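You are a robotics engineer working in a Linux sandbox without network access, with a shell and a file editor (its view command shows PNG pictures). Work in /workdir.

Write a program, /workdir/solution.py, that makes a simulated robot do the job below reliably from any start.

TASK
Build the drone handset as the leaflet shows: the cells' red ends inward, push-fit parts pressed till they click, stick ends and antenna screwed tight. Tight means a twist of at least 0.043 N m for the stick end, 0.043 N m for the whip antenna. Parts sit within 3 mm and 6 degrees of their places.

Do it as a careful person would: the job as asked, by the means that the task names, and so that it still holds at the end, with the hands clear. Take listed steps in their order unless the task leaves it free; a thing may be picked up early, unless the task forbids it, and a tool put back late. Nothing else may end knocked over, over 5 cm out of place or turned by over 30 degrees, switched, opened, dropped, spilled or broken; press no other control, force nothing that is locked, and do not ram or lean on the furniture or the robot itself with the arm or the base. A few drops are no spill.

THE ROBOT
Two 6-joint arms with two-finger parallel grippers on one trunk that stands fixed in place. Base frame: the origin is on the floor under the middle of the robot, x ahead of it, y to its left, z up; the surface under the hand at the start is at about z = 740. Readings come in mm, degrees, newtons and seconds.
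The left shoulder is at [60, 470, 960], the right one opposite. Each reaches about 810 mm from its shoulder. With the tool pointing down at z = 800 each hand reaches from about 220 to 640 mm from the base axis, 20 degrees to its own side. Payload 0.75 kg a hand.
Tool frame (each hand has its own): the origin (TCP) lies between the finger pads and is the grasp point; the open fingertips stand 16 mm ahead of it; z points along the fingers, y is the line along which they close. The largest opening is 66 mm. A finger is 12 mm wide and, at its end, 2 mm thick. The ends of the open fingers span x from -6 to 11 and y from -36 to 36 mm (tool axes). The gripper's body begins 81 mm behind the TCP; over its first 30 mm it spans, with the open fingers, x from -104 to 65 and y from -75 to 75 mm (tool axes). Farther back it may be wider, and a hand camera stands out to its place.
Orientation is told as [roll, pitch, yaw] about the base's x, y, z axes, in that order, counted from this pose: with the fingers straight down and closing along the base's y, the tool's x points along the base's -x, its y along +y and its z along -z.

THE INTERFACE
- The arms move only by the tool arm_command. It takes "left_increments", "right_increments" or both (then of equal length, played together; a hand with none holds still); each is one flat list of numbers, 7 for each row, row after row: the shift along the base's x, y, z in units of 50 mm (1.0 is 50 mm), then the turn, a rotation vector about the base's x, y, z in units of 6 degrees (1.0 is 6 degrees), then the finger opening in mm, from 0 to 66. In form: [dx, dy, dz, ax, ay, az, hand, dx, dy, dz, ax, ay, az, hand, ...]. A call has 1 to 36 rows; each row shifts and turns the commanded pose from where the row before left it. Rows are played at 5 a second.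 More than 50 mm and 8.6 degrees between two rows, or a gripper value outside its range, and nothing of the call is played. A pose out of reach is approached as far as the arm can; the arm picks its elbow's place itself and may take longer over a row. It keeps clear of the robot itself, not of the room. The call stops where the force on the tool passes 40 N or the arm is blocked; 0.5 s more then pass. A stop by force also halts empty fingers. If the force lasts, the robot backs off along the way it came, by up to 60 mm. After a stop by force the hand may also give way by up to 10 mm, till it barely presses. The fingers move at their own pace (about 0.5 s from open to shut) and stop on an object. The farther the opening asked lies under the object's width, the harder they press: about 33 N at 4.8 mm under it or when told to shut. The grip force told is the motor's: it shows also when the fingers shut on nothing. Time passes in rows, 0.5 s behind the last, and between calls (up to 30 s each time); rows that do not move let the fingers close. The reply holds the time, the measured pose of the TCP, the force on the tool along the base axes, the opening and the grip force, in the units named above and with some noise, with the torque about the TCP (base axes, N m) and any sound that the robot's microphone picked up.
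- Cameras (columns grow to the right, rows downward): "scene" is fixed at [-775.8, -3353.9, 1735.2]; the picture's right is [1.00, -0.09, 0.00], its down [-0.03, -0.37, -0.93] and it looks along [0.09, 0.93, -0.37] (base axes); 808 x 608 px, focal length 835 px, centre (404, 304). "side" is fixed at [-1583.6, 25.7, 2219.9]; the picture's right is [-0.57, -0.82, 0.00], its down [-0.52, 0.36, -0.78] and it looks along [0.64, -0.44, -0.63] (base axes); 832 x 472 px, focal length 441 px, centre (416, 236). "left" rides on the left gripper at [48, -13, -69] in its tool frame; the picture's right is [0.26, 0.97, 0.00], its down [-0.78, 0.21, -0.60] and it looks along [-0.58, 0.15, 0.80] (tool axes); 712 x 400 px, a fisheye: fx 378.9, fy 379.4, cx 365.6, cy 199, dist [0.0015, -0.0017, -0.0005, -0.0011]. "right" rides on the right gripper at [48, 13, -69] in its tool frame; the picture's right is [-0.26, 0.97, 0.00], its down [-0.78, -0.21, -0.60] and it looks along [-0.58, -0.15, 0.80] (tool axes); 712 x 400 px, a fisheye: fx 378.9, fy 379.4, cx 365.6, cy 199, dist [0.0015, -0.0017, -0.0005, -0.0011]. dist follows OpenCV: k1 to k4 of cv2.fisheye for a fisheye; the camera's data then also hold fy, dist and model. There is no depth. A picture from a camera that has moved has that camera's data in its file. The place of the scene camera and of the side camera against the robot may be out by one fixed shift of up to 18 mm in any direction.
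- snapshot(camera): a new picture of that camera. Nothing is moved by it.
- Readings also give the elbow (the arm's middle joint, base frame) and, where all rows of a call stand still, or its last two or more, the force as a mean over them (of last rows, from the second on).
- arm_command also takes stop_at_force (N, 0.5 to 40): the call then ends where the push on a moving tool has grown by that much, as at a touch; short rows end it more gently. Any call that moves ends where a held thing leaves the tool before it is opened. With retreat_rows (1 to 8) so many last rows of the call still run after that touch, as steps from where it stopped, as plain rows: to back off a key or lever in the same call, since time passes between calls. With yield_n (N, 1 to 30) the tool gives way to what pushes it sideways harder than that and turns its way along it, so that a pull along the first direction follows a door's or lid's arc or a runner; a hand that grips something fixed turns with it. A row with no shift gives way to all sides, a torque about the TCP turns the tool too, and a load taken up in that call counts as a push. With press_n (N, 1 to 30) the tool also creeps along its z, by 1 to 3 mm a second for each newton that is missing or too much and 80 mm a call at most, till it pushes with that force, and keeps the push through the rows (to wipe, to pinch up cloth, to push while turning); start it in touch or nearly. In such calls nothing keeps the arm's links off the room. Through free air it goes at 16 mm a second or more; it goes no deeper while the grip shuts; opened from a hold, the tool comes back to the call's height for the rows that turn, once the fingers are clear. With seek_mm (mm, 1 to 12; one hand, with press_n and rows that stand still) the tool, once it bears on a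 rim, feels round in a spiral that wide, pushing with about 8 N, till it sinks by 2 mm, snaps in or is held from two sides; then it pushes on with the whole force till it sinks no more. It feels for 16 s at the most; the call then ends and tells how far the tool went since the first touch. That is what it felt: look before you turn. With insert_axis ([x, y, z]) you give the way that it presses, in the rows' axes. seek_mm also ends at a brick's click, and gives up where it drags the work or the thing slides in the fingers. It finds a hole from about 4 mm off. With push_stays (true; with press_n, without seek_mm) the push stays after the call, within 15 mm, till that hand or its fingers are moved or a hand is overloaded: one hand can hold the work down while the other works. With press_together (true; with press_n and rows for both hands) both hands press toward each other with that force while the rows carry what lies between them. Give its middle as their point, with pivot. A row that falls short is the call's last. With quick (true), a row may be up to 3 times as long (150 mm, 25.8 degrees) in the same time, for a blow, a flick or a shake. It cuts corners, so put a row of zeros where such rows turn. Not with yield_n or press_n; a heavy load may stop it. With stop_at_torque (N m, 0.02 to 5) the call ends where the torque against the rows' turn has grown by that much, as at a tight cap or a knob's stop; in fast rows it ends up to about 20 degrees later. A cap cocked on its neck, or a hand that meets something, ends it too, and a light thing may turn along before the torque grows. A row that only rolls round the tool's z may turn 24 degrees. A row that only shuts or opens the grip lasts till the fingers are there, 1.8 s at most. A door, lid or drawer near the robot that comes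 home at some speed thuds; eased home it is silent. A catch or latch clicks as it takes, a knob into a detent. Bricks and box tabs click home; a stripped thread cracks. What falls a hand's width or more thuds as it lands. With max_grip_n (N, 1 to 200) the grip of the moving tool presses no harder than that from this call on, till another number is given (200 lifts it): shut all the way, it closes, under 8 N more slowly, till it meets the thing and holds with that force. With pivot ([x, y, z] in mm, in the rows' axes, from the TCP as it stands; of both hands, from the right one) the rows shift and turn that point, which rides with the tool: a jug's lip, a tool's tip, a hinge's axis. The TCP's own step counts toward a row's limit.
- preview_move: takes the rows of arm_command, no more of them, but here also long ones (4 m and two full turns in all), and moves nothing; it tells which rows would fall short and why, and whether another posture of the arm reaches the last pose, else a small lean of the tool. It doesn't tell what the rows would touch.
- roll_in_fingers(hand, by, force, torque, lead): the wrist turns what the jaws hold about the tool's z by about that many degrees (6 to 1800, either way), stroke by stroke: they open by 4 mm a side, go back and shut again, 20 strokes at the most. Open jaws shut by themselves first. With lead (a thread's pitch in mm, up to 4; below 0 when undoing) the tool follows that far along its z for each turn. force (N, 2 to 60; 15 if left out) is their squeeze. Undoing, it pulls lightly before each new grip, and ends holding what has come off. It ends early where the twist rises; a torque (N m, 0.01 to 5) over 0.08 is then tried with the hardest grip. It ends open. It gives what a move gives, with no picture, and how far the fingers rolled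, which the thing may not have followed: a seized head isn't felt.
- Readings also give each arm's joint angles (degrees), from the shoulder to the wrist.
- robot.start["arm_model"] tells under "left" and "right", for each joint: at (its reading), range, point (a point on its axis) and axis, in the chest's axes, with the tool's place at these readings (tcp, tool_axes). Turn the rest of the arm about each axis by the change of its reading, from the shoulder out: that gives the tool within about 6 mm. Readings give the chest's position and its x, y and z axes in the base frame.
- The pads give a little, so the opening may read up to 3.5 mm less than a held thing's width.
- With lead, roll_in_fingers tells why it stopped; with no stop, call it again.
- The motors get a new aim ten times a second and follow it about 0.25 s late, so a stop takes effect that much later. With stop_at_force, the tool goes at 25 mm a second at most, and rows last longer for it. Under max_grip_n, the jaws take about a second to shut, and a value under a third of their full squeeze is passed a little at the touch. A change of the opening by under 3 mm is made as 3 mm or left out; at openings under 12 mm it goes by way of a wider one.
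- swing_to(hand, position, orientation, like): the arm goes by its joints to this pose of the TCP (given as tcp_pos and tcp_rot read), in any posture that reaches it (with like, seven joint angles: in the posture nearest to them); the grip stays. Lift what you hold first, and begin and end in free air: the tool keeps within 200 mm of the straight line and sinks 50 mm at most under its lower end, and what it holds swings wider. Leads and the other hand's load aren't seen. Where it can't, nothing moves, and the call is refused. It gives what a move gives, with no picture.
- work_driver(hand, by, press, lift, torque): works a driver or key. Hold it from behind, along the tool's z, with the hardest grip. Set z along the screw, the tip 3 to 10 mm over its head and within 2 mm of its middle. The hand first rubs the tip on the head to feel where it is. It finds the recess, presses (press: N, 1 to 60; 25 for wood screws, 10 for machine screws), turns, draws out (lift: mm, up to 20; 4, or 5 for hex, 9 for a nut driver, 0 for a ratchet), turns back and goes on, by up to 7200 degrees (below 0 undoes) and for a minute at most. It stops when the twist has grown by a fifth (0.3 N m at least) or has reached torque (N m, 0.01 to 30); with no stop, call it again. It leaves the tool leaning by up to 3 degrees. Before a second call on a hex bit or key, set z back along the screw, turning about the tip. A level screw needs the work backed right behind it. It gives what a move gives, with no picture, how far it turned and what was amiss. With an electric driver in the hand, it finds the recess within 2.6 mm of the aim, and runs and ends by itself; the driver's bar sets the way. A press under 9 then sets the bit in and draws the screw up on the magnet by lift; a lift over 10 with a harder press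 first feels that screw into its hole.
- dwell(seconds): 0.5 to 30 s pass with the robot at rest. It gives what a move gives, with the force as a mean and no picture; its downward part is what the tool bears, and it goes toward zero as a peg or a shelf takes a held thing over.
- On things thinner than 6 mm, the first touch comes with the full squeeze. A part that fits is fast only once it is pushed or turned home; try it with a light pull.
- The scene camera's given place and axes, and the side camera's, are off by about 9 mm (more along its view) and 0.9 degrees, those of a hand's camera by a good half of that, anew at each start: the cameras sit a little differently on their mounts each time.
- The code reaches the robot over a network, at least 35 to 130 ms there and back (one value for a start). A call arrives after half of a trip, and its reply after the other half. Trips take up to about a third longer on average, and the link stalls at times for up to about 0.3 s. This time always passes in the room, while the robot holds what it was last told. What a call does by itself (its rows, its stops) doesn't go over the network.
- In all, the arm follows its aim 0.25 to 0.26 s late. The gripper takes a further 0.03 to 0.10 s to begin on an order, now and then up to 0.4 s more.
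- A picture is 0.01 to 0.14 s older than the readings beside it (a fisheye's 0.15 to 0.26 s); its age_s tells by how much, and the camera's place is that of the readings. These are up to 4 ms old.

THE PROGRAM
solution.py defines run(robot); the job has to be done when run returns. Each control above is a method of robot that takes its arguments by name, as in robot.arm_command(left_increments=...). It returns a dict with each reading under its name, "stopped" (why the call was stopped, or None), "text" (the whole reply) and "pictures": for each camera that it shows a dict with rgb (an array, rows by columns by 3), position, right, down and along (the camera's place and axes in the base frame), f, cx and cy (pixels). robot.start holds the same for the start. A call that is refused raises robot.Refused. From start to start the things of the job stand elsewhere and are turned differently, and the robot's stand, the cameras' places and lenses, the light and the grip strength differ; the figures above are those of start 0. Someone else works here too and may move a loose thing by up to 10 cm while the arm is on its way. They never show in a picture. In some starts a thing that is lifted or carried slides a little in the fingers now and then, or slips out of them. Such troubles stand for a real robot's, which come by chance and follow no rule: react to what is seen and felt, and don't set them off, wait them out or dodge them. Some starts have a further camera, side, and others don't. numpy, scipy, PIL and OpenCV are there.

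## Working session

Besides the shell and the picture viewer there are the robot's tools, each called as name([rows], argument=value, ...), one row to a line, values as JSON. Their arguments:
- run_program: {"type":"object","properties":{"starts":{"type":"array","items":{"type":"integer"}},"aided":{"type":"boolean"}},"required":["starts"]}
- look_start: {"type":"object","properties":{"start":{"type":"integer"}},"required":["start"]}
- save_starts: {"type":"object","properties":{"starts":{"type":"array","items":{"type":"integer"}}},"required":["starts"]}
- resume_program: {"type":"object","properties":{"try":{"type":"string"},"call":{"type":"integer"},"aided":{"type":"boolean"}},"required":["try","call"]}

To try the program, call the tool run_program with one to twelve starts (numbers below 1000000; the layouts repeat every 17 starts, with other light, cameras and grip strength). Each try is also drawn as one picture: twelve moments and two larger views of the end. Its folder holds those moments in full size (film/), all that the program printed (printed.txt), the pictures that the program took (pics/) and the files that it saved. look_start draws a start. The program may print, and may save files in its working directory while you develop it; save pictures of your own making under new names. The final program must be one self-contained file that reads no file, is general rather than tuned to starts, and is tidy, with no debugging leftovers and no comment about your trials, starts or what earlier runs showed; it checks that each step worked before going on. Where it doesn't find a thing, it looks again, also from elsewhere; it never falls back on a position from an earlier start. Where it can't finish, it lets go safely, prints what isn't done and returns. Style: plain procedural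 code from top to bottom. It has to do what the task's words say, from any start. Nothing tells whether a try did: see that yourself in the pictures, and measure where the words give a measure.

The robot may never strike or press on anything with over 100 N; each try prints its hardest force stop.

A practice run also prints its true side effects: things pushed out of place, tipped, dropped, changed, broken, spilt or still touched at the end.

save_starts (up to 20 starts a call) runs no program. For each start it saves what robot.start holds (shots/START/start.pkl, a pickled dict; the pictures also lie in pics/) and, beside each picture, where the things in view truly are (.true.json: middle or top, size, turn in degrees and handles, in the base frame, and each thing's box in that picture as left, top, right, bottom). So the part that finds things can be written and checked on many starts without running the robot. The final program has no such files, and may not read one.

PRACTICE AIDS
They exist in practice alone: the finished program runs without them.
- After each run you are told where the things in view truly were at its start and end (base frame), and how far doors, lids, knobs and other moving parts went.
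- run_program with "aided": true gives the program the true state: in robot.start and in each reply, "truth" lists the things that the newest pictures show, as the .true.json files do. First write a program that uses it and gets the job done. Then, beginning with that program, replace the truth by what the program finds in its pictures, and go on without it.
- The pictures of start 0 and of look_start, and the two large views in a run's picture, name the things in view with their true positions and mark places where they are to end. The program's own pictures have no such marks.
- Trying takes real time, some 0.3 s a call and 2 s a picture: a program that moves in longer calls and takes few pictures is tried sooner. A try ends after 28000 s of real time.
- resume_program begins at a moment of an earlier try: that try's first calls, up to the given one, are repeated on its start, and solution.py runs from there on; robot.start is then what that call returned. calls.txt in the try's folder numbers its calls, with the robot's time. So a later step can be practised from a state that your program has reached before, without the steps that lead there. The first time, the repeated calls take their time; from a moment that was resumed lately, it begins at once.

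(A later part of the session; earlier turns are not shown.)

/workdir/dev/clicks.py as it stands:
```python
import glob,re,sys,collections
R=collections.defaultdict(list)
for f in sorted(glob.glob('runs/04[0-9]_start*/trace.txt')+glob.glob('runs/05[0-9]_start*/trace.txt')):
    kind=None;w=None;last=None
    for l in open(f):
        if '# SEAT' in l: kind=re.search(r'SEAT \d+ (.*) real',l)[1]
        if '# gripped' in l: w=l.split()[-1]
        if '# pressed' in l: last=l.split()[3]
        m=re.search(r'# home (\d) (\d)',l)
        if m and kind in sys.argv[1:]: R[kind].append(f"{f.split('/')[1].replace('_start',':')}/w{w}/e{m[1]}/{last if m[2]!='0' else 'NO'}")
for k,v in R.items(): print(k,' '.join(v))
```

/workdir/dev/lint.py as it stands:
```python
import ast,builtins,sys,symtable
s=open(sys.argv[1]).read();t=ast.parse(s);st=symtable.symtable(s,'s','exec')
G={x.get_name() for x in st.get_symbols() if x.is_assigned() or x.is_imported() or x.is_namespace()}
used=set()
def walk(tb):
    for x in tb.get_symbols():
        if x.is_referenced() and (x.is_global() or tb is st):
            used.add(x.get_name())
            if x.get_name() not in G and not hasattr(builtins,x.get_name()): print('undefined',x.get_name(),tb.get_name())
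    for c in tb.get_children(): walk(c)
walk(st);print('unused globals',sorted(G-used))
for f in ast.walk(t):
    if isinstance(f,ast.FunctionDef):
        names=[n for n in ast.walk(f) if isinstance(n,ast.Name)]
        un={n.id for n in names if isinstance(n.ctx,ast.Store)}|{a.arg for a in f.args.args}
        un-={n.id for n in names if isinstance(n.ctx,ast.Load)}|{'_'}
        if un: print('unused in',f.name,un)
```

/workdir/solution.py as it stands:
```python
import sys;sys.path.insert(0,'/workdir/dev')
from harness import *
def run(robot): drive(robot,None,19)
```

run_program(starts=[17,18,19,20,21,22,29,30,23,28], aided=true)

```text
start 17: the program ran to its end; ended at 2068 s after 1250 calls; force stops 0; side effects: none; picture: runs/045_start17/film.png
truly, at the start (base frame, mm): main board middle [421.0, 426.0, 746.0], turned 0.0 degrees; round speaker middle [618.0, -272.0, 745.0], turned 94.0 degrees; round cell middle [297.0, 37.0, 749.0], turned -15.0 degrees; stick gimbal middle [301.0, 244.0, 763.0], turned 25.0 degrees; round cell middle [418.0, -312.0, 749.0], turned -152.0 degrees; stick gimbal middle [453.0, 294.0, 763.0], turned 137.0 degrees; radio module middle [348.0, -215.0, 747.0], turned 148.0 degrees; cooling fan middle [309.0, -163.0, 744.0], turned 69.0 degrees; display middle [315.0, 105.0, 750.0], turned -74.0 degrees; stick end middle [469.0, -6.0, 746.0], turned 66.0 degrees; trim knob middle [276.0, -219.0, 747.0], turned -139.0 degrees; stick end middle [531.0, -123.0, 746.0], turned 154.0 degrees; trim knob middle [587.0, 44.0, 747.0], turned -115.0 degrees; toggle switch middle [369.0, -132.0, 747.0], turned -133.0 degrees; toggle switch middle [426.0, -168.0, 747.0], turned 70.0 degrees; toggle switch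 middle [545.0, 263.0, 747.0], turned 115.0 degrees
truly, at the end (base frame, mm): main board middle [427.0, 148.0, 752.0], turned -92.0 degrees; round cell middle [371.0, 97.0, 760.0], turned 88.0 degrees; stick gimbal middle [426.0, 203.0, 769.0], turned -3.0 degrees; round cell middle [376.0, 202.0, 760.0], turned -93.0 degrees; stick gimbal middle [422.0, 93.0, 769.0], turned 87.0 degrees; radio module middle [446.0, 147.0, 761.0], turned -92.0 degrees; display middle [411.0, 149.0, 765.0], turned -93.0 degrees; stick end middle [422.0, 93.0, 794.0], turned -24.0 degrees; trim knob middle [474.0, 122.0, 784.0], turned -53.0 degrees; stick end middle [426.0, 203.0, 794.0], turned -106.0 degrees; trim knob middle [476.0, 170.0, 784.0], turned -178.0 degrees; toggle switch middle [470.0, 72.0, 770.0], turned -92.0 degrees; toggle switch middle [475.0, 195.0, 770.0], turned 87.0 degrees; toggle switch middle [471.0, 97.0, 770.0], turned 177.0 degrees; toggle switch middle [476.0, 220.0, 770.0], turned 88.0 degrees; handset front shell middle [421.0, 148.0, 774.0], turned -93.0 degrees
{'swing_to': 91, 'arm_command': 2316, 'snapshot': 353} calls 1250 sim 2068.4 real 3503 fitted 19 [] rss 304 cpu 344

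start 18: the program ran to its end; ended at 2171 s after 1344 calls; force stops 0; side effects: none; picture: runs/045_start18/film.png
truly, at the start (base frame, mm): main board middle [374.0, 482.0, 746.0], turned -11.0 degrees; round speaker middle [690.0, -285.0, 745.0], turned -31.0 degrees; round cell middle [380.0, 149.0, 749.0], turned 60.0 degrees; stick gimbal middle [480.0, 434.0, 763.0], turned 31.0 degrees; round cell middle [409.0, -235.0, 757.0], turned -108.0 degrees; stick gimbal middle [389.0, 286.0, 763.0], turned -8.0 degrees; radio module middle [364.0, 47.0, 747.0], turned 93.0 degrees; cooling fan middle [405.0, -242.0, 744.0], turned -25.0 degrees; display middle [466.0, -227.0, 750.0], turned 55.0 degrees; stick end middle [469.0, -329.0, 746.0], turned -44.0 degrees; stick end middle [730.0, -231.0, 746.0], turned 10.0 degrees; trim knob middle [570.0, -338.0, 747.0], turned -154.0 degrees; toggle switch middle [652.0, -38.0, 747.0], turned -156.0 degrees; toggle switch middle [425.0, -69.0, 747.0], turned 103.0 degrees; toggle switch middle [642.0, 55.0, 747.0], turned -148.0 degrees; toggle switch middle [355.0, -84.0, 747.0], turned -109.0 degrees
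truly, at the end (base frame, mm): main board middle [448.0, 247.0, 752.0], turned -91.0 degrees; stick gimbal middle [445.0, 302.0, 769.0], turned -1.0 degrees; stick gimbal middle [444.0, 191.0, 769.0], turned -91.0 degrees; display middle [432.0, 247.0, 764.0], turned -91.0 degrees; stick end middle [444.0, 191.0, 794.0], turned 53.0 degrees; trim knob middle [496.0, 270.0, 784.0], turned -99.0 degrees; stick end middle [445.0, 302.0, 794.0], turned -127.0 degrees; trim knob middle [496.0, 222.0, 784.0], turned 173.0 degrees; toggle switch middle [493.0, 197.0, 770.0], turned -1.0 degrees; toggle switch middle [495.0, 320.0, 770.0], turned -1.0 degrees; toggle switch middle [494.0, 295.0, 770.0], turned -91.0 degrees; toggle switch middle [493.0, 172.0, 770.0], turned 89.0 degrees; handset front shell middle [442.0, 246.0, 774.0], turned -91.0 degrees; whip antenna middle [499.0, 246.0, 815.0], turned -109.0 degrees; boxed camera middle [380.0, -468.0, 756.0], turned -90.0 degrees; boxed receiver middle [383.0, -386.0, 751.0], turned -93.0 degrees
{'swing_to': 101, 'arm_command': 2551, 'snapshot': 385} calls 1344 sim 2171.3 real 3852 fitted 19 [] rss 298 cpu 391

start 19: the program ran to its end; ended at 2125 s after 1234 calls; force stops 0; side effects: none; picture: runs/045_start19/film.png
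truly, at the start (base frame, mm): main board middle [467.0, 473.0, 746.0], turned 71.0 degrees; round speaker middle [476.0, -357.0, 745.0], turned 165.0 degrees; round cell middle [383.0, 70.0, 749.0], turned 57.0 degrees; stick gimbal middle [356.0, 218.0, 763.0], turned 19.0 degrees; round cell middle [349.0, 146.0, 749.0], turned -35.0 degrees; stick gimbal middle [346.0, 317.0, 763.0], turned -111.0 degrees; radio module middle [476.0, -269.0, 747.0], turned -142.0 degrees; cooling fan middle [330.0, -189.0, 744.0], turned -83.0 degrees; display middle [707.0, -261.0, 750.0], turned -75.0 degrees; stick end middle [402.0, 128.0, 746.0], turned 148.0 degrees; trim knob middle [465.0, -80.0, 747.0], turned 51.0 degrees; stick end middle [579.0, -229.0, 746.0], turned -14.0 degrees; trim knob middle [415.0, -293.0, 747.0], turned -52.0 degrees; toggle switch middle [335.0, -177.0, 756.0], turned 97.0 degrees; toggle switch middle [326.0, -87.0, 747.0], turned -116.0 degrees; toggle switch middle [407.0, -150.0, 747.0], turned -35.0 degrees
truly, at the end (base frame, mm): main board middle [486.0, 318.0, 752.0], turned -90.0 degrees; stick gimbal middle [482.0, 374.0, 769.0], turned 89.0 degrees; stick gimbal middle [483.0, 263.0, 769.0], turned -90.0 degrees; display middle [470.0, 318.0, 765.0], turned 90.0 degrees; stick end middle [483.0, 263.0, 794.0], turned -124.0 degrees; trim knob middle [534.0, 295.0, 784.0], turned 20.0 degrees; stick end middle [482.0, 374.0, 794.0], turned -11.0 degrees; trim knob middle [533.0, 343.0, 784.0], turned 113.0 degrees; toggle switch middle [532.0, 245.0, 770.0], turned -89.0 degrees; toggle switch middle [531.0, 368.0, 770.0], turned 90.0 degrees; toggle switch middle [532.0, 270.0, 770.0], turned 90.0 degrees; toggle switch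 middle [531.0, 393.0, 770.0], turned 1.0 degrees; handset front shell middle [479.0, 318.0, 774.0], turned -90.0 degrees; whip antenna middle [536.0, 319.0, 815.0], turned -76.0 degrees; boxed camera middle [380.0, -468.0, 756.0], turned -90.0 degrees; boxed receiver middle [383.0, -386.0, 751.0], turned -93.0 degrees
truly, parts that move: brown carton left bottom flap turns from 90 (shut) to 0 (open) degrees: 0 at the start, 0 to 0 on the way, 0 at the end
Trying again: the fingers did not close on the switch
Trying again: the gimbal is not where it was
{'swing_to': 91, 'arm_command': 2272, 'snapshot': 317} calls 1234 sim 2125.0 real 3541 fitted 19 [] rss 310 cpu 408

start 20: the program ran to its end; ended at 2189 s after 1247 calls; force stops 0; side effects: none; picture: runs/045_start20/film.png
truly, at the start (base frame, mm): main board middle [524.0, 270.0, 746.0], turned -48.0 degrees; round speaker middle [349.0, 49.0, 745.0], turned -91.0 degrees; round cell middle [380.0, -222.0, 749.0], turned 117.0 degrees; stick gimbal middle [425.0, 231.0, 763.0], turned -72.0 degrees; round cell middle [633.0, 156.0, 749.0], turned 107.0 degrees; stick gimbal middle [329.0, 276.0, 763.0], turned 9.0 degrees; radio module middle [561.0, 141.0, 747.0], turned -80.0 degrees; cooling fan middle [434.0, -203.0, 744.0], turned -134.0 degrees; display middle [269.0, -131.0, 750.0], turned -78.0 degrees; stick end middle [594.0, -33.0, 746.0], turned 147.0 degrees; trim knob middle [455.0, -312.0, 747.0], turned -44.0 degrees; stick end middle [360.0, 16.0, 746.0], turned 83.0 degrees; trim knob middle [346.0, -300.0, 747.0], turned 57.0 degrees; toggle switch middle [564.0, 86.0, 747.0], turned 44.0 degrees; toggle switch middle [680.0, -276.0, 747.0], turned -87.0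 degrees; toggle switch middle [591.0, 33.0, 747.0], turned 167.0 degrees
truly, at the end (base frame, mm): main board middle [449.0, 243.0, 752.0], turned -89.0 degrees; stick gimbal middle [447.0, 188.0, 769.0], turned 90.0 degrees; stick gimbal middle [445.0, 298.0, 769.0], turned 0.0 degrees; display middle [433.0, 243.0, 765.0], turned -89.0 degrees; stick end middle [445.0, 298.0, 794.0], turned 110.0 degrees; trim knob middle [496.0, 268.0, 784.0], turned 47.0 degrees; stick end middle [447.0, 188.0, 794.0], turned -72.0 degrees; trim knob middle [497.0, 220.0, 784.0], turned -153.0 degrees; toggle switch middle [496.0, 170.0, 770.0], turned 91.0 degrees; toggle switch middle [493.0, 318.0, 770.0], turned -179.0 degrees; toggle switch middle [496.0, 195.0, 770.0], turned 2.0 degrees; toggle switch middle [494.0, 293.0, 770.0], turned 91.0 degrees; handset front shell middle [443.0, 243.0, 774.0], turned -89.0 degrees; whip antenna middle [500.0, 244.0, 815.0], turned -137.0 degrees; boxed camera middle [330.0, -468.0, 756.0], turned -90.0 degrees; boxed receiver middle [333.0, -386.0, 751.0], turned -93.0 degrees
Trying again: the radio module is not where it was
{'swing_to': 93, 'arm_command': 2315, 'snapshot': 347} calls 1247 sim 2188.9 real 3633 fitted 19 [] rss 314 cpu 437

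start 21: the program ran to its end; ended at 2126 s after 1265 calls; force stops 0; side effects: none; picture: runs/045_start21/film.png
truly, at the start (base frame, mm): main board middle [309.0, 141.0, 746.0], turned -148.0 degrees; round speaker middle [282.0, -304.0, 745.0], turned -131.0 degrees; round cell middle [281.0, -244.0, 749.0], turned 95.0 degrees; stick gimbal middle [622.0, 26.0, 763.0], turned 6.0 degrees; round cell middle [401.0, -232.0, 749.0], turned -39.0 degrees; stick gimbal middle [335.0, 303.0, 763.0], turned -79.0 degrees; radio module middle [338.0, -330.0, 747.0], turned -172.0 degrees; cooling fan middle [334.0, -275.0, 744.0], turned -140.0 degrees; display middle [422.0, -374.0, 750.0], turned 82.0 degrees; stick end middle [348.0, -201.0, 746.0], turned 75.0 degrees; trim knob middle [510.0, -346.0, 747.0], turned -69.0 degrees; stick end middle [604.0, -30.0, 746.0], turned -166.0 degrees; toggle switch middle [600.0, -358.0, 747.0], turned -154.0 degrees; toggle switch middle [270.0, -151.0, 747.0], turned -35.0 degrees; toggle switch middle [716.0, -183.0, 747.0], turned -152.0 degrees; toggle switch middle [404.0, -309.0, 747.0], turned 36.0 degrees
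truly, at the end (base frame, mm): main board middle [459.0, 198.0, 752.0], turned -90.0 degrees; stick gimbal middle [455.0, 253.0, 769.0], turned -1.0 degrees; round cell middle [405.0, 145.0, 760.0], turned 90.0 degrees; stick gimbal middle [456.0, 143.0, 769.0], turned 179.0 degrees; display middle [443.0, 198.0, 765.0], turned -90.0 degrees; stick end middle [456.0, 143.0, 794.0], turned 32.0 degrees; trim knob middle [506.0, 174.0, 784.0], turned -97.0 degrees; stick end middle [455.0, 253.0, 794.0], turned -29.0 degrees; trim knob middle [507.0, 222.0, 784.0], turned -177.0 degrees; toggle switch middle [505.0, 272.0, 770.0], turned 0.0 degrees; toggle switch middle [504.0, 124.0, 770.0], turned -180.0 degrees; toggle switch middle [505.0, 247.0, 770.0], turned 90.0 degrees; toggle switch middle [504.0, 149.0, 770.0], turned -180.0 degrees; handset front shell middle [452.0, 198.0, 774.0], turned -90.0 degrees; whip antenna middle [509.0, 198.0, 815.0], turned -103.0 degrees; boxed camera middle [330.0, -468.0, 756.0], turned -90.0 degrees
Trying again: the fingers did not get round the main board
{'swing_to': 92, 'arm_command': 2267, 'snapshot': 324} calls 1265 sim 2125.9 real 3549 fitted 19 [] rss 300 cpu 402

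start 22: the program ran to its end; ended at 2233 s after 1377 calls; force stops 0; side effects: none; picture: runs/045_start22/film.png
truly, at the start (base frame, mm): main board middle [590.0, 298.0, 746.0], turned -3.0 degrees; round speaker middle [407.0, -189.0, 745.0], turned -96.0 degrees; round cell middle [629.0, -75.0, 749.0], turned -95.0 degrees; stick gimbal middle [398.0, 409.0, 763.0], turned -99.0 degrees; round cell middle [599.0, 76.0, 749.0], turned 87.0 degrees; stick gimbal middle [327.0, 201.0, 763.0], turned -180.0 degrees; radio module middle [393.0, -2.0, 747.0], turned 92.0 degrees; cooling fan middle [426.0, -275.0, 744.0], turned -91.0 degrees; display middle [489.0, -300.0, 750.0], turned -114.0 degrees; stick end middle [261.0, -212.0, 746.0], turned -167.0 degrees; trim knob middle [281.0, -27.0, 747.0], turned -73.0 degrees; stick end middle [573.0, 11.0, 746.0], turned 35.0 degrees; trim knob middle [316.0, -197.0, 747.0], turned -172.0 degrees; toggle switch middle [336.0, 26.0, 747.0], turned -178.0 degrees; toggle switch middle [556.0, -288.0, 747.0], turned 97.0 degrees; toggle switch middle [327.0, 71.0, 747.0], turned 151.0 degrees
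truly, at the end (base frame, mm): main board middle [451.0, 245.0, 752.0], turned -90.0 degrees; round cell middle [397.0, 298.0, 760.0], turned -90.0 degrees; stick gimbal middle [448.0, 190.0, 769.0], turned -91.0 degrees; round cell middle [397.0, 193.0, 760.0], turned 90.0 degrees; stick gimbal middle [448.0, 300.0, 769.0], turned -91.0 degrees; radio module middle [470.0, 245.0, 761.0], turned 90.0 degrees; display middle [436.0, 245.0, 764.0], turned 90.0 degrees; stick end middle [448.0, 300.0, 794.0], turned -67.0 degrees; trim knob middle [500.0, 221.0, 784.0], turned -88.0 degrees; stick end middle [448.0, 190.0, 794.0], turned 166.0 degrees; trim knob middle [500.0, 269.0, 784.0], turned 174.0 degrees; toggle switch middle [498.0, 171.0, 770.0], turned 90.0 degrees; toggle switch middle [498.0, 319.0, 770.0], turned 0.0 degrees; toggle switch middle [498.0, 196.0, 770.0], turned 180.0 degrees; toggle switch middle [498.0, 294.0, 770.0], turned 91.0 degrees; handset front shell middle [446.0, 245.0, 774.0], turned -90.0 degrees
Trying again: the front shell did not go into its place
{'swing_to': 116, 'arm_command': 2666, 'snapshot': 390} calls 1377 sim 2232.8 real 3968 fitted 19 [] rss 298 cpu 415

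start 29: the program ran to its end; ended at 2267 s after 1382 calls; force stops 0; side effects: none; picture: runs/045_start29/film.png
truly, at the start (base frame, mm): main board middle [325.0, 573.0, 746.0], turned 18.0 degrees; round speaker middle [303.0, -189.0, 745.0], turned 3.0 degrees; round cell middle [604.0, 9.0, 749.0], turned 169.0 degrees; stick gimbal middle [495.0, 273.0, 763.0], turned 132.0 degrees; round cell middle [560.0, -329.0, 749.0], turned 11.0 degrees; stick gimbal middle [495.0, 361.0, 763.0], turned -70.0 degrees; radio module middle [293.0, 125.0, 747.0], turned 39.0 degrees; cooling fan middle [406.0, -213.0, 744.0], turned -98.0 degrees; display middle [679.0, -176.0, 750.0], turned 179.0 degrees; stick end middle [437.0, -289.0, 746.0], turned 154.0 degrees; trim knob middle [410.0, -323.0, 747.0], turned -62.0 degrees; stick end middle [505.0, -20.0, 746.0], turned -122.0 degrees; trim knob middle [589.0, -191.0, 755.0], turned 30.0 degrees; toggle switch middle [595.0, 217.0, 747.0], turned 72.0 degrees; toggle switch middle [308.0, 37.0, 747.0], turned -41.0 degrees; toggle switch middle [614.0, 136.0, 747.0], turned -156.0 degrees
truly, at the end (base frame, mm): main board middle [433.0, 228.0, 752.0], turned -92.0 degrees; round cell middle [377.0, 176.0, 760.0], turned 89.0 degrees; stick gimbal middle [429.0, 173.0, 769.0], turned 179.0 degrees; stick gimbal middle [431.0, 283.0, 769.0], turned -92.0 degrees; display middle [417.0, 228.0, 765.0], turned -92.0 degrees; stick end middle [431.0, 283.0, 794.0], turned -97.0 degrees; trim knob middle [481.0, 251.0, 784.0], turned 131.0 degrees; stick end middle [429.0, 173.0, 794.0], turned -119.0 degrees; trim knob middle [480.0, 203.0, 784.0], turned 132.0 degrees; toggle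 switch middle [477.0, 153.0, 770.0], turned 178.0 degrees; toggle switch middle [477.0, 178.0, 770.0], turned -2.0 degrees; toggle switch middle [480.0, 276.0, 770.0], turned -2.0 degrees; toggle switch middle [480.0, 301.0, 770.0], turned -2.0 degrees; handset front shell middle [426.0, 228.0, 774.0], turned -92.0 degrees; whip antenna middle [483.0, 226.0, 815.0], turned -114.0 degrees; boxed camera middle [330.0, -418.0, 756.0], turned -90.0 degrees
truly, parts that move: brown carton left bottom flap turns from 90 (shut) to 0 (open) degrees: 0 at the start, 0 to 0 on the way, 0 at the end; brown carton front bottom flap turns from 90 (shut) to 0 (open) degrees: 0 at the start, 0 to 0 on the way, 0 at the end
Trying again: the speaker did not go into its place
Trying again: the switch is not where it was
{'swing_to': 87, 'arm_command': 2445, 'snapshot': 400} calls 1382 sim 2267.4 real 3873 fitted 19 [] rss 306 cpu 489

start 30: the program ran to its end; ended at 1977 s after 1177 calls; force stops 0; side effects: none; picture: runs/045_start30/film.png
truly, at the start (base frame, mm): main board middle [310.0, 429.0, 746.0], turned 22.0 degrees; round speaker middle [288.0, -42.0, 745.0], turned -45.0 degrees; round cell middle [367.0, -27.0, 749.0], turned 22.0 degrees; stick gimbal middle [433.0, 368.0, 763.0], turned 76.0 degrees; round cell middle [283.0, 288.0, 749.0], turned -84.0 degrees; stick gimbal middle [343.0, 325.0, 763.0], turned -26.0 degrees; cooling fan middle [523.0, -186.0, 744.0], turned 141.0 degrees; display middle [344.0, -88.0, 750.0], turned 132.0 degrees; stick end middle [298.0, 195.0, 746.0], turned -143.0 degrees; trim knob middle [340.0, 138.0, 747.0], turned -14.0 degrees; trim knob middle [348.0, 267.0, 747.0], turned 94.0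 degrees; toggle switch middle [564.0, -188.0, 747.0], turned -52.0 degrees; toggle switch middle [586.0, 127.0, 747.0], turned -33.0 degrees; handset front shell middle [550.0, 496.0, 755.0], turned -93.0 degrees; whip antenna middle [468.0, -131.0, 786.0], turned -88.0 degrees; cell rest middle [370.0, 40.0, 746.0], turned -90.0 degrees
truly, at the end (base frame, mm): main board middle [473.0, 219.0, 752.0], turned -90.0 degrees; round cell middle [419.0, 272.0, 760.0], turned -90.0 degrees; stick gimbal middle [470.0, 274.0, 769.0], turned 89.0 degrees; round cell middle [418.0, 166.0, 760.0], turned 89.0 degrees; stick gimbal middle [469.0, 164.0, 769.0], turned -1.0 degrees; display middle [457.0, 219.0, 764.0], turned -90.0 degrees; stick end middle [470.0, 274.0, 794.0], turned -108.0 degrees; trim knob middle [520.0, 194.0, 784.0], turned -35.0 degrees; stick end middle [469.0, 164.0, 794.0], turned -19.0 degrees; trim knob middle [521.0, 242.0, 784.0], turned 74.0 degrees; toggle switch middle [519.0, 267.0, 770.0], turned 0.0 degrees; toggle switch middle [518.0, 169.0, 770.0], turned 179.0 degrees; toggle switch middle [519.0, 292.0, 770.0], turned -1.0 degrees; toggle switch middle [518.0, 144.0, 770.0], turned -90.0 degrees; handset front shell middle [467.0, 219.0, 774.0], turned -91.0 degrees; whip antenna middle [524.0, 218.0, 815.0], turned 45.0 degrees
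truly, parts that move: brown carton left bottom flap turns from 90 (shut) to 0 (open) degrees: 0 at the start, 0 to 0 on the way, 0 at the end; brown carton front bottom flap turns from 90 (shut) to 0 (open) degrees: 0 at the start, 0 to 0 on the way, 0 at the end; brown carton left wall turns from 90 (shut) to 0 (open) degrees: 2 at the start, 2 to 2 on the way, 2 at the end
Trying again: the radio module is not where it was
Trying again: the fingers did not get round the cell
Trying again: the switch is not where it was
Trying again: the fingers did not close on the switch
{'swing_to': 85, 'arm_command': 2168, 'snapshot': 319} calls 1177 sim 1977.0 real 3472 fitted 19 [] rss 304 cpu 441

start 23: the program ran to its end; ended at 1879 s after 1138 calls; force stops 0; side effects: none; picture: runs/045_start23/film.png
truly, at the start (base frame, mm): main board middle [351.0, 414.0, 746.0], turned -87.0 degrees; round speaker middle [305.0, -151.0, 745.0], turned 76.0 degrees; round cell middle [358.0, 289.0, 749.0], turned 16.0 degrees; stick gimbal middle [454.0, 486.0, 763.0], turned 93.0 degrees; round cell middle [361.0, -113.0, 749.0], turned 86.0 degrees; stick gimbal middle [350.0, 533.0, 763.0], turned 68.0 degrees; radio module middle [322.0, 92.0, 747.0], turned -177.0 degrees; cooling fan middle [393.0, -184.0, 744.0], turned 168.0 degrees; display middle [312.0, 184.0, 750.0], turned 157.0 degrees; stick end middle [512.0, -56.0, 746.0], turned 167.0 degrees; trim knob middle [282.0, 41.0, 747.0], turned 100.0 degrees; stick end middle [281.0, -25.0, 746.0], turned -132.0 degrees; trim knob middle [707.0, -204.0, 747.0], turned 163.0 degrees; toggle switch middle [640.0, -254.0, 747.0], turned 108.0 degrees; toggle switch middle [280.0, -96.0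, 747.0], turned 75.0 degrees; toggle switch middle [343.0, 19.0, 749.0], turned 89.0 degrees
truly, at the end (base frame, mm): main board middle [434.0, 135.0, 752.0], turned -89.0 degrees; stick gimbal middle [432.0, 80.0, 769.0], turned 1.0 degrees; stick gimbal middle [430.0, 190.0, 769.0], turned 0.0 degrees; display middle [418.0, 135.0, 765.0], turned 91.0 degrees; stick end middle [430.0, 190.0, 794.0], turned -116.0 degrees; trim knob middle [482.0, 112.0, 784.0], turned 70.0 degrees; stick end middle [432.0, 80.0, 794.0], turned -12.0 degrees; trim knob middle [481.0, 160.0, 784.0], turned -152.0 degrees; toggle switch middle [478.0, 210.0, 770.0], turned 1.0 degrees; toggle switch middle [481.0, 87.0, 770.0], turned 91.0 degrees; toggle switch middle [479.0, 185.0, 770.0], turned 2.0 degrees; handset front shell middle [428.0, 135.0, 774.0], turned -89.0 degrees; whip antenna middle [485.0, 136.0, 815.0], turned -117.0 degrees; boxed camera middle [330.0, -418.0, 756.0], turned -90.0 degrees; boxed motor middle [327.0, -502.0, 758.0], turned -91.0 degrees; boxed receiver middle [333.0, -336.0, 751.0], turned -93.0 degrees
truly, parts that move: brown carton left bottom flap turns from 90 (shut) to 0 (open) degrees: 0 at the start, 0 to 0 on the way, 0 at the end
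Trying again: the fingers did not close on the switch
Trying again: the fingers did not close on the switch
{'swing_to': 80, 'arm_command': 1997, 'snapshot': 314} calls 1138 sim 1879.4 real 3153 fitted 19 [] rss 300 cpu 350

start 28: the program ran to its end; ended at 1829 s after 1153 calls; force stops 0; side effects: none; picture: runs/045_start28/film.png
truly, at the start (base frame, mm): main board middle [425.0, 448.0, 746.0], turned -36.0 degrees; round speaker middle [419.0, -153.0, 745.0], turned 40.0 degrees; round cell middle [268.0, -151.0, 749.0], turned -74.0 degrees; stick gimbal middle [327.0, 334.0, 763.0], turned 55.0 degrees; round cell middle [314.0, 117.0, 749.0], turned 78.0 degrees; stick gimbal middle [317.0, 563.0, 763.0], turned -130.0 degrees; radio module middle [360.0, 106.0, 747.0], turned 5.0 degrees; cooling fan middle [636.0, -283.0, 744.0], turned -66.0 degrees; display middle [465.0, -284.0, 750.0], turned -178.0 degrees; stick end middle [635.0, -40.0, 746.0], turned -19.0 degrees; trim knob middle [404.0, -277.0, 747.0], turned 85.0 degrees; stick end middle [308.0, -252.0, 746.0], turned -169.0 degrees; trim knob middle [529.0, -259.0, 747.0], turned -4.0 degrees; toggle switch middle [413.0, -322.0, 747.0], turned -149.0 degrees; toggle switch middle [416.0, -228.0, 747.0], turned -17.0 degrees; toggle switch middle [527.0, -2.0, 747.0], turned 94.0 degrees
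truly, at the end (base frame, mm): main board middle [457.0, 237.0, 752.0], turned -91.0 degrees; stick gimbal middle [453.0, 182.0, 769.0], turned 89.0 degrees; round cell middle [402.0, 185.0, 760.0], turned 89.0 degrees; stick gimbal middle [455.0, 292.0, 769.0], turned 179.0 degrees; radio module middle [476.0, 236.0, 761.0], turned 89.0 degrees; display middle [441.0, 237.0, 765.0], turned -91.0 degrees; stick end middle [455.0, 292.0, 794.0], turned 148.0 degrees; trim knob middle [505.0, 212.0, 784.0], turned -127.0 degrees; stick end middle [453.0, 182.0, 794.0], turned -136.0 degrees; trim knob middle [505.0, 260.0, 784.0], turned -19.0 degrees; toggle switch middle [504.0, 310.0, 770.0], turned -91.0 degrees; toggle switch middle [502.0, 187.0, 770.0], turned 89.0 degrees; toggle switch middle [504.0, 285.0, 770.0], turned -90.0 degrees; toggle switch middle [502.0, 162.0, 770.0], turned -1.0 degrees; handset front shell middle [451.0, 237.0, 774.0], turned -91.0 degrees; whip antenna middle [508.0, 236.0, 815.0], turned -103.0 degrees
Trying again: the stick end is not where it was
{'swing_to': 79, 'arm_command': 1920, 'snapshot': 322} calls 1153 sim 1829.4 real 3041 fitted 19 [] rss 297 cpu 294
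```

```bash
cd /workdir; grep -l "crack" runs/04[45]*/trace.txt; for s in 19 20 21 22 29 30 23 28; do echo == $s; grep "TROUBLE\|# stray" runs/045_start$s/trace.txt | sed -e 's/  */ /g' -e 's/, (.*)\]/]/' | cut -c1-130; done; python3 dev/clicks.py "front shell" "radio module" | sed -e 's/ 04[34][^ ]*//g'
```

```text
== 19
[482] # TROUBLE the fingers did not close on the switch
[488] # stray switch [(0.68, 0.66)] [315.7 -83. 747.1] [-1. -0. -0.] True TRUE 323 -87 740 -119 90
[608] # TROUBLE the gimbal is not where it was
[614] # stray gimbal [(0.77, 0.55)] [382.6 253.4 756.1] [ 0. -0. 1.] True TRUE 382 254 740 91 0
[620] # stray gimbal [(0.75, 0.49)] [382.5 252.5 756.1] [0. 0. 1.] True TRUE 382 254 740 91 0
== 20
[207] # TROUBLE the radio module is not where it was
[213] # stray radio module [(0.45, 0.45)] [560.7 216. 745.3] [ 0. -0. 1.] True TRUE 562 217 740 -84 0
[219] # stray radio module [(0.61, 0.64)] [560.8 215.9 745.3] [ 0. -0. 1.] True TRUE 562 217 740 -84 0
== 21
[122] # TROUBLE the fingers did not get round the main board
[128] # stray main board [(0.66, 0.94)] [307.5 141. 746.1] [0. 0. 1.] True TRUE 309 141 740 -148 0
== 22
[682] # TROUBLE the front shell did not go into its place
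[696] # stray front shell [(0.9, 0.44)] [447.1 448.6 765.3] [-0. -0. 1.] True TRUE 424 449 740 -91 0
== 29
[498] # TROUBLE the speaker did not go into its place
[511] # stray speaker [(0.75, 0.45)] [314.2 329.9 746.4] [-0. -0. 1.] True TRUE 315 331 740 -16 0
[557] # TROUBLE the switch is not where it was
[563] # stray switch [(0.47, 0.37)] [590.5 233. 755.4] [0. 0. 1.] True TRUE 591 232 740 98 0
[724] # stray switch [(0.68, 0.63)] [ 675.4 -185.3 747.4] [-1. 0. -0.] True TRUE 672 -177 740 25 90
== 30
[173] # TROUBLE the radio module is not where it was
[179] # stray radio module [(0.58, 0.58)] [ 389. -129.3 745.8] [-0. 0. 1.] True TRUE 389 -130 740 -81 0
[185] # stray radio module [(0.6, 0.59)] [ 388.7 -129.7 745.8] [-0. 0. 1.] True TRUE 389 -130 740 -81 0
[275] # TROUBLE the fingers did not get round the cell
[281] # stray cell [(0.74, 0.88)] [283.1 285.8 748.5] [ 0. -0. 1.] True TRUE 283 288 740 -84 0
[435] # TROUBLE the switch is not where it was
[441] # stray switch [(0.32, 0.33)] [430. 439.6 754.8] [0. 0. 1.] True TRUE 432 440 740 -2 0
[527] # TROUBLE the fingers did not close on the switch
[533] # stray switch [(0.63, 0.68)] [ 548.2 -195.2 746.8] [-1. 0. -0.] True TRUE 556 -190 740 -57 90
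== 23
[111] # TROUBLE the fingers did not close on the switch
[117] # stray switch [(0.52, 0.53)] [360.8 13.7 747.3] [-1. 0. -0.] True TRUE 355 19 740 54 90
[439] # TROUBLE the fingers did not close on the switch
[445] # stray switch [(0.69, 0.64)] [ 423.7 -294.7 747.3] [-1. 0. 0.] True TRUE 422 -286 740 -75 90
== 28
[846] # TROUBLE the stick end is not where it was
[852] # stray stick end [(0.67, 0.74)] [376.7 118.3 745.5] [ 1. -0. -0.] True TRUE 378 118 738 -38 87
radio module 045:17/w28/e0/19 045:18/w28/e0/19 045:19/w28/e0/19 045:20/w28/e0/19 045:21/w28/e0/19 045:22/w28/e0/23 045:23/w28/e0/23 045:28/w28/e0/19 045:29/w28/e0/23 045:30/w28/e0/23
front shell 045:17/w24/e0/19 045:18/w14.4/e0/19 045:19/w14.4/e0/19 045:20/w24/e0/19 045:21/w14.4/e0/19 045:22/w14.4/e0/NO 045:22/w14.4/e1/NO 045:22/w14.4/e2/NO 045:22/w24/e0/NO 045:22/w24/e1/NO 045:22/w24/e2/19 045:23/w14.4/e0/19 045:28/w14.4/e0/19 045:29/w14.4/e0/19 045:30/w14.4/e0/19
```

```bash
cd /workdir && cat dev/build.py && cat go && python3 dev/build.py && python3 dev/lint.py solution.py; wc solution.py; ls
```

```text
import glob,re,sys,subprocess
s=''.join(open(f).read() for f in sorted(glob.glob('/workdir/src/*.py')))
s='\n'.join(l for l in s.split('\n') if not l.strip().startswith('debug(') and not l.endswith('# debug'))
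s=s.replace('    seen = fit_held(','    fit_held(')
s=re.sub(r'\n{4,}','\n\n\n',s)
assert 'debug' not in s
out=sys.argv[1] if len(sys.argv)>1 else '/workdir/solution.py'
open(out,'w').write(s);compile(s,out,'exec')
L=s.split('\n');print(len(L),'lines; long:',[(i+1,len(l)) for i,l in enumerate(L) if len(l)>130])
#!/bin/bash
# usage: go [resume] [upto]
r=None; [ -n "$1" ] && [ "$1" != "-" ] && r="'$1'"
cat > /workdir/solution.py <<F
import sys;sys.path.insert(0,'/workdir/dev')
from harness import *
def run(robot): drive(robot,$r,${2:-19})
F
[ "$r" != None ] && grep -h "CHECKPOINT ${1#*/}\$" /workdir/runs/${1%/*}/trace.txt | tail -1
cd /workdir && python3 -c "
import sys;sys.path.insert(0,'dev')
from harness import *
load()" && python3 -m pyflakes --version >/dev/null 2>&1
true
2365 lines; long: [(1244, 134), (2165, 135)]
unused globals ['run']
unused in accept {'mask'}
  2364  15445 119187 solution.py
dev
go
mont
pics
runs
shots
solution.py
src
src_bak1
src_bak2
src_bak3
src_bak4
start0
tq
tr
ts
up.py
v
```

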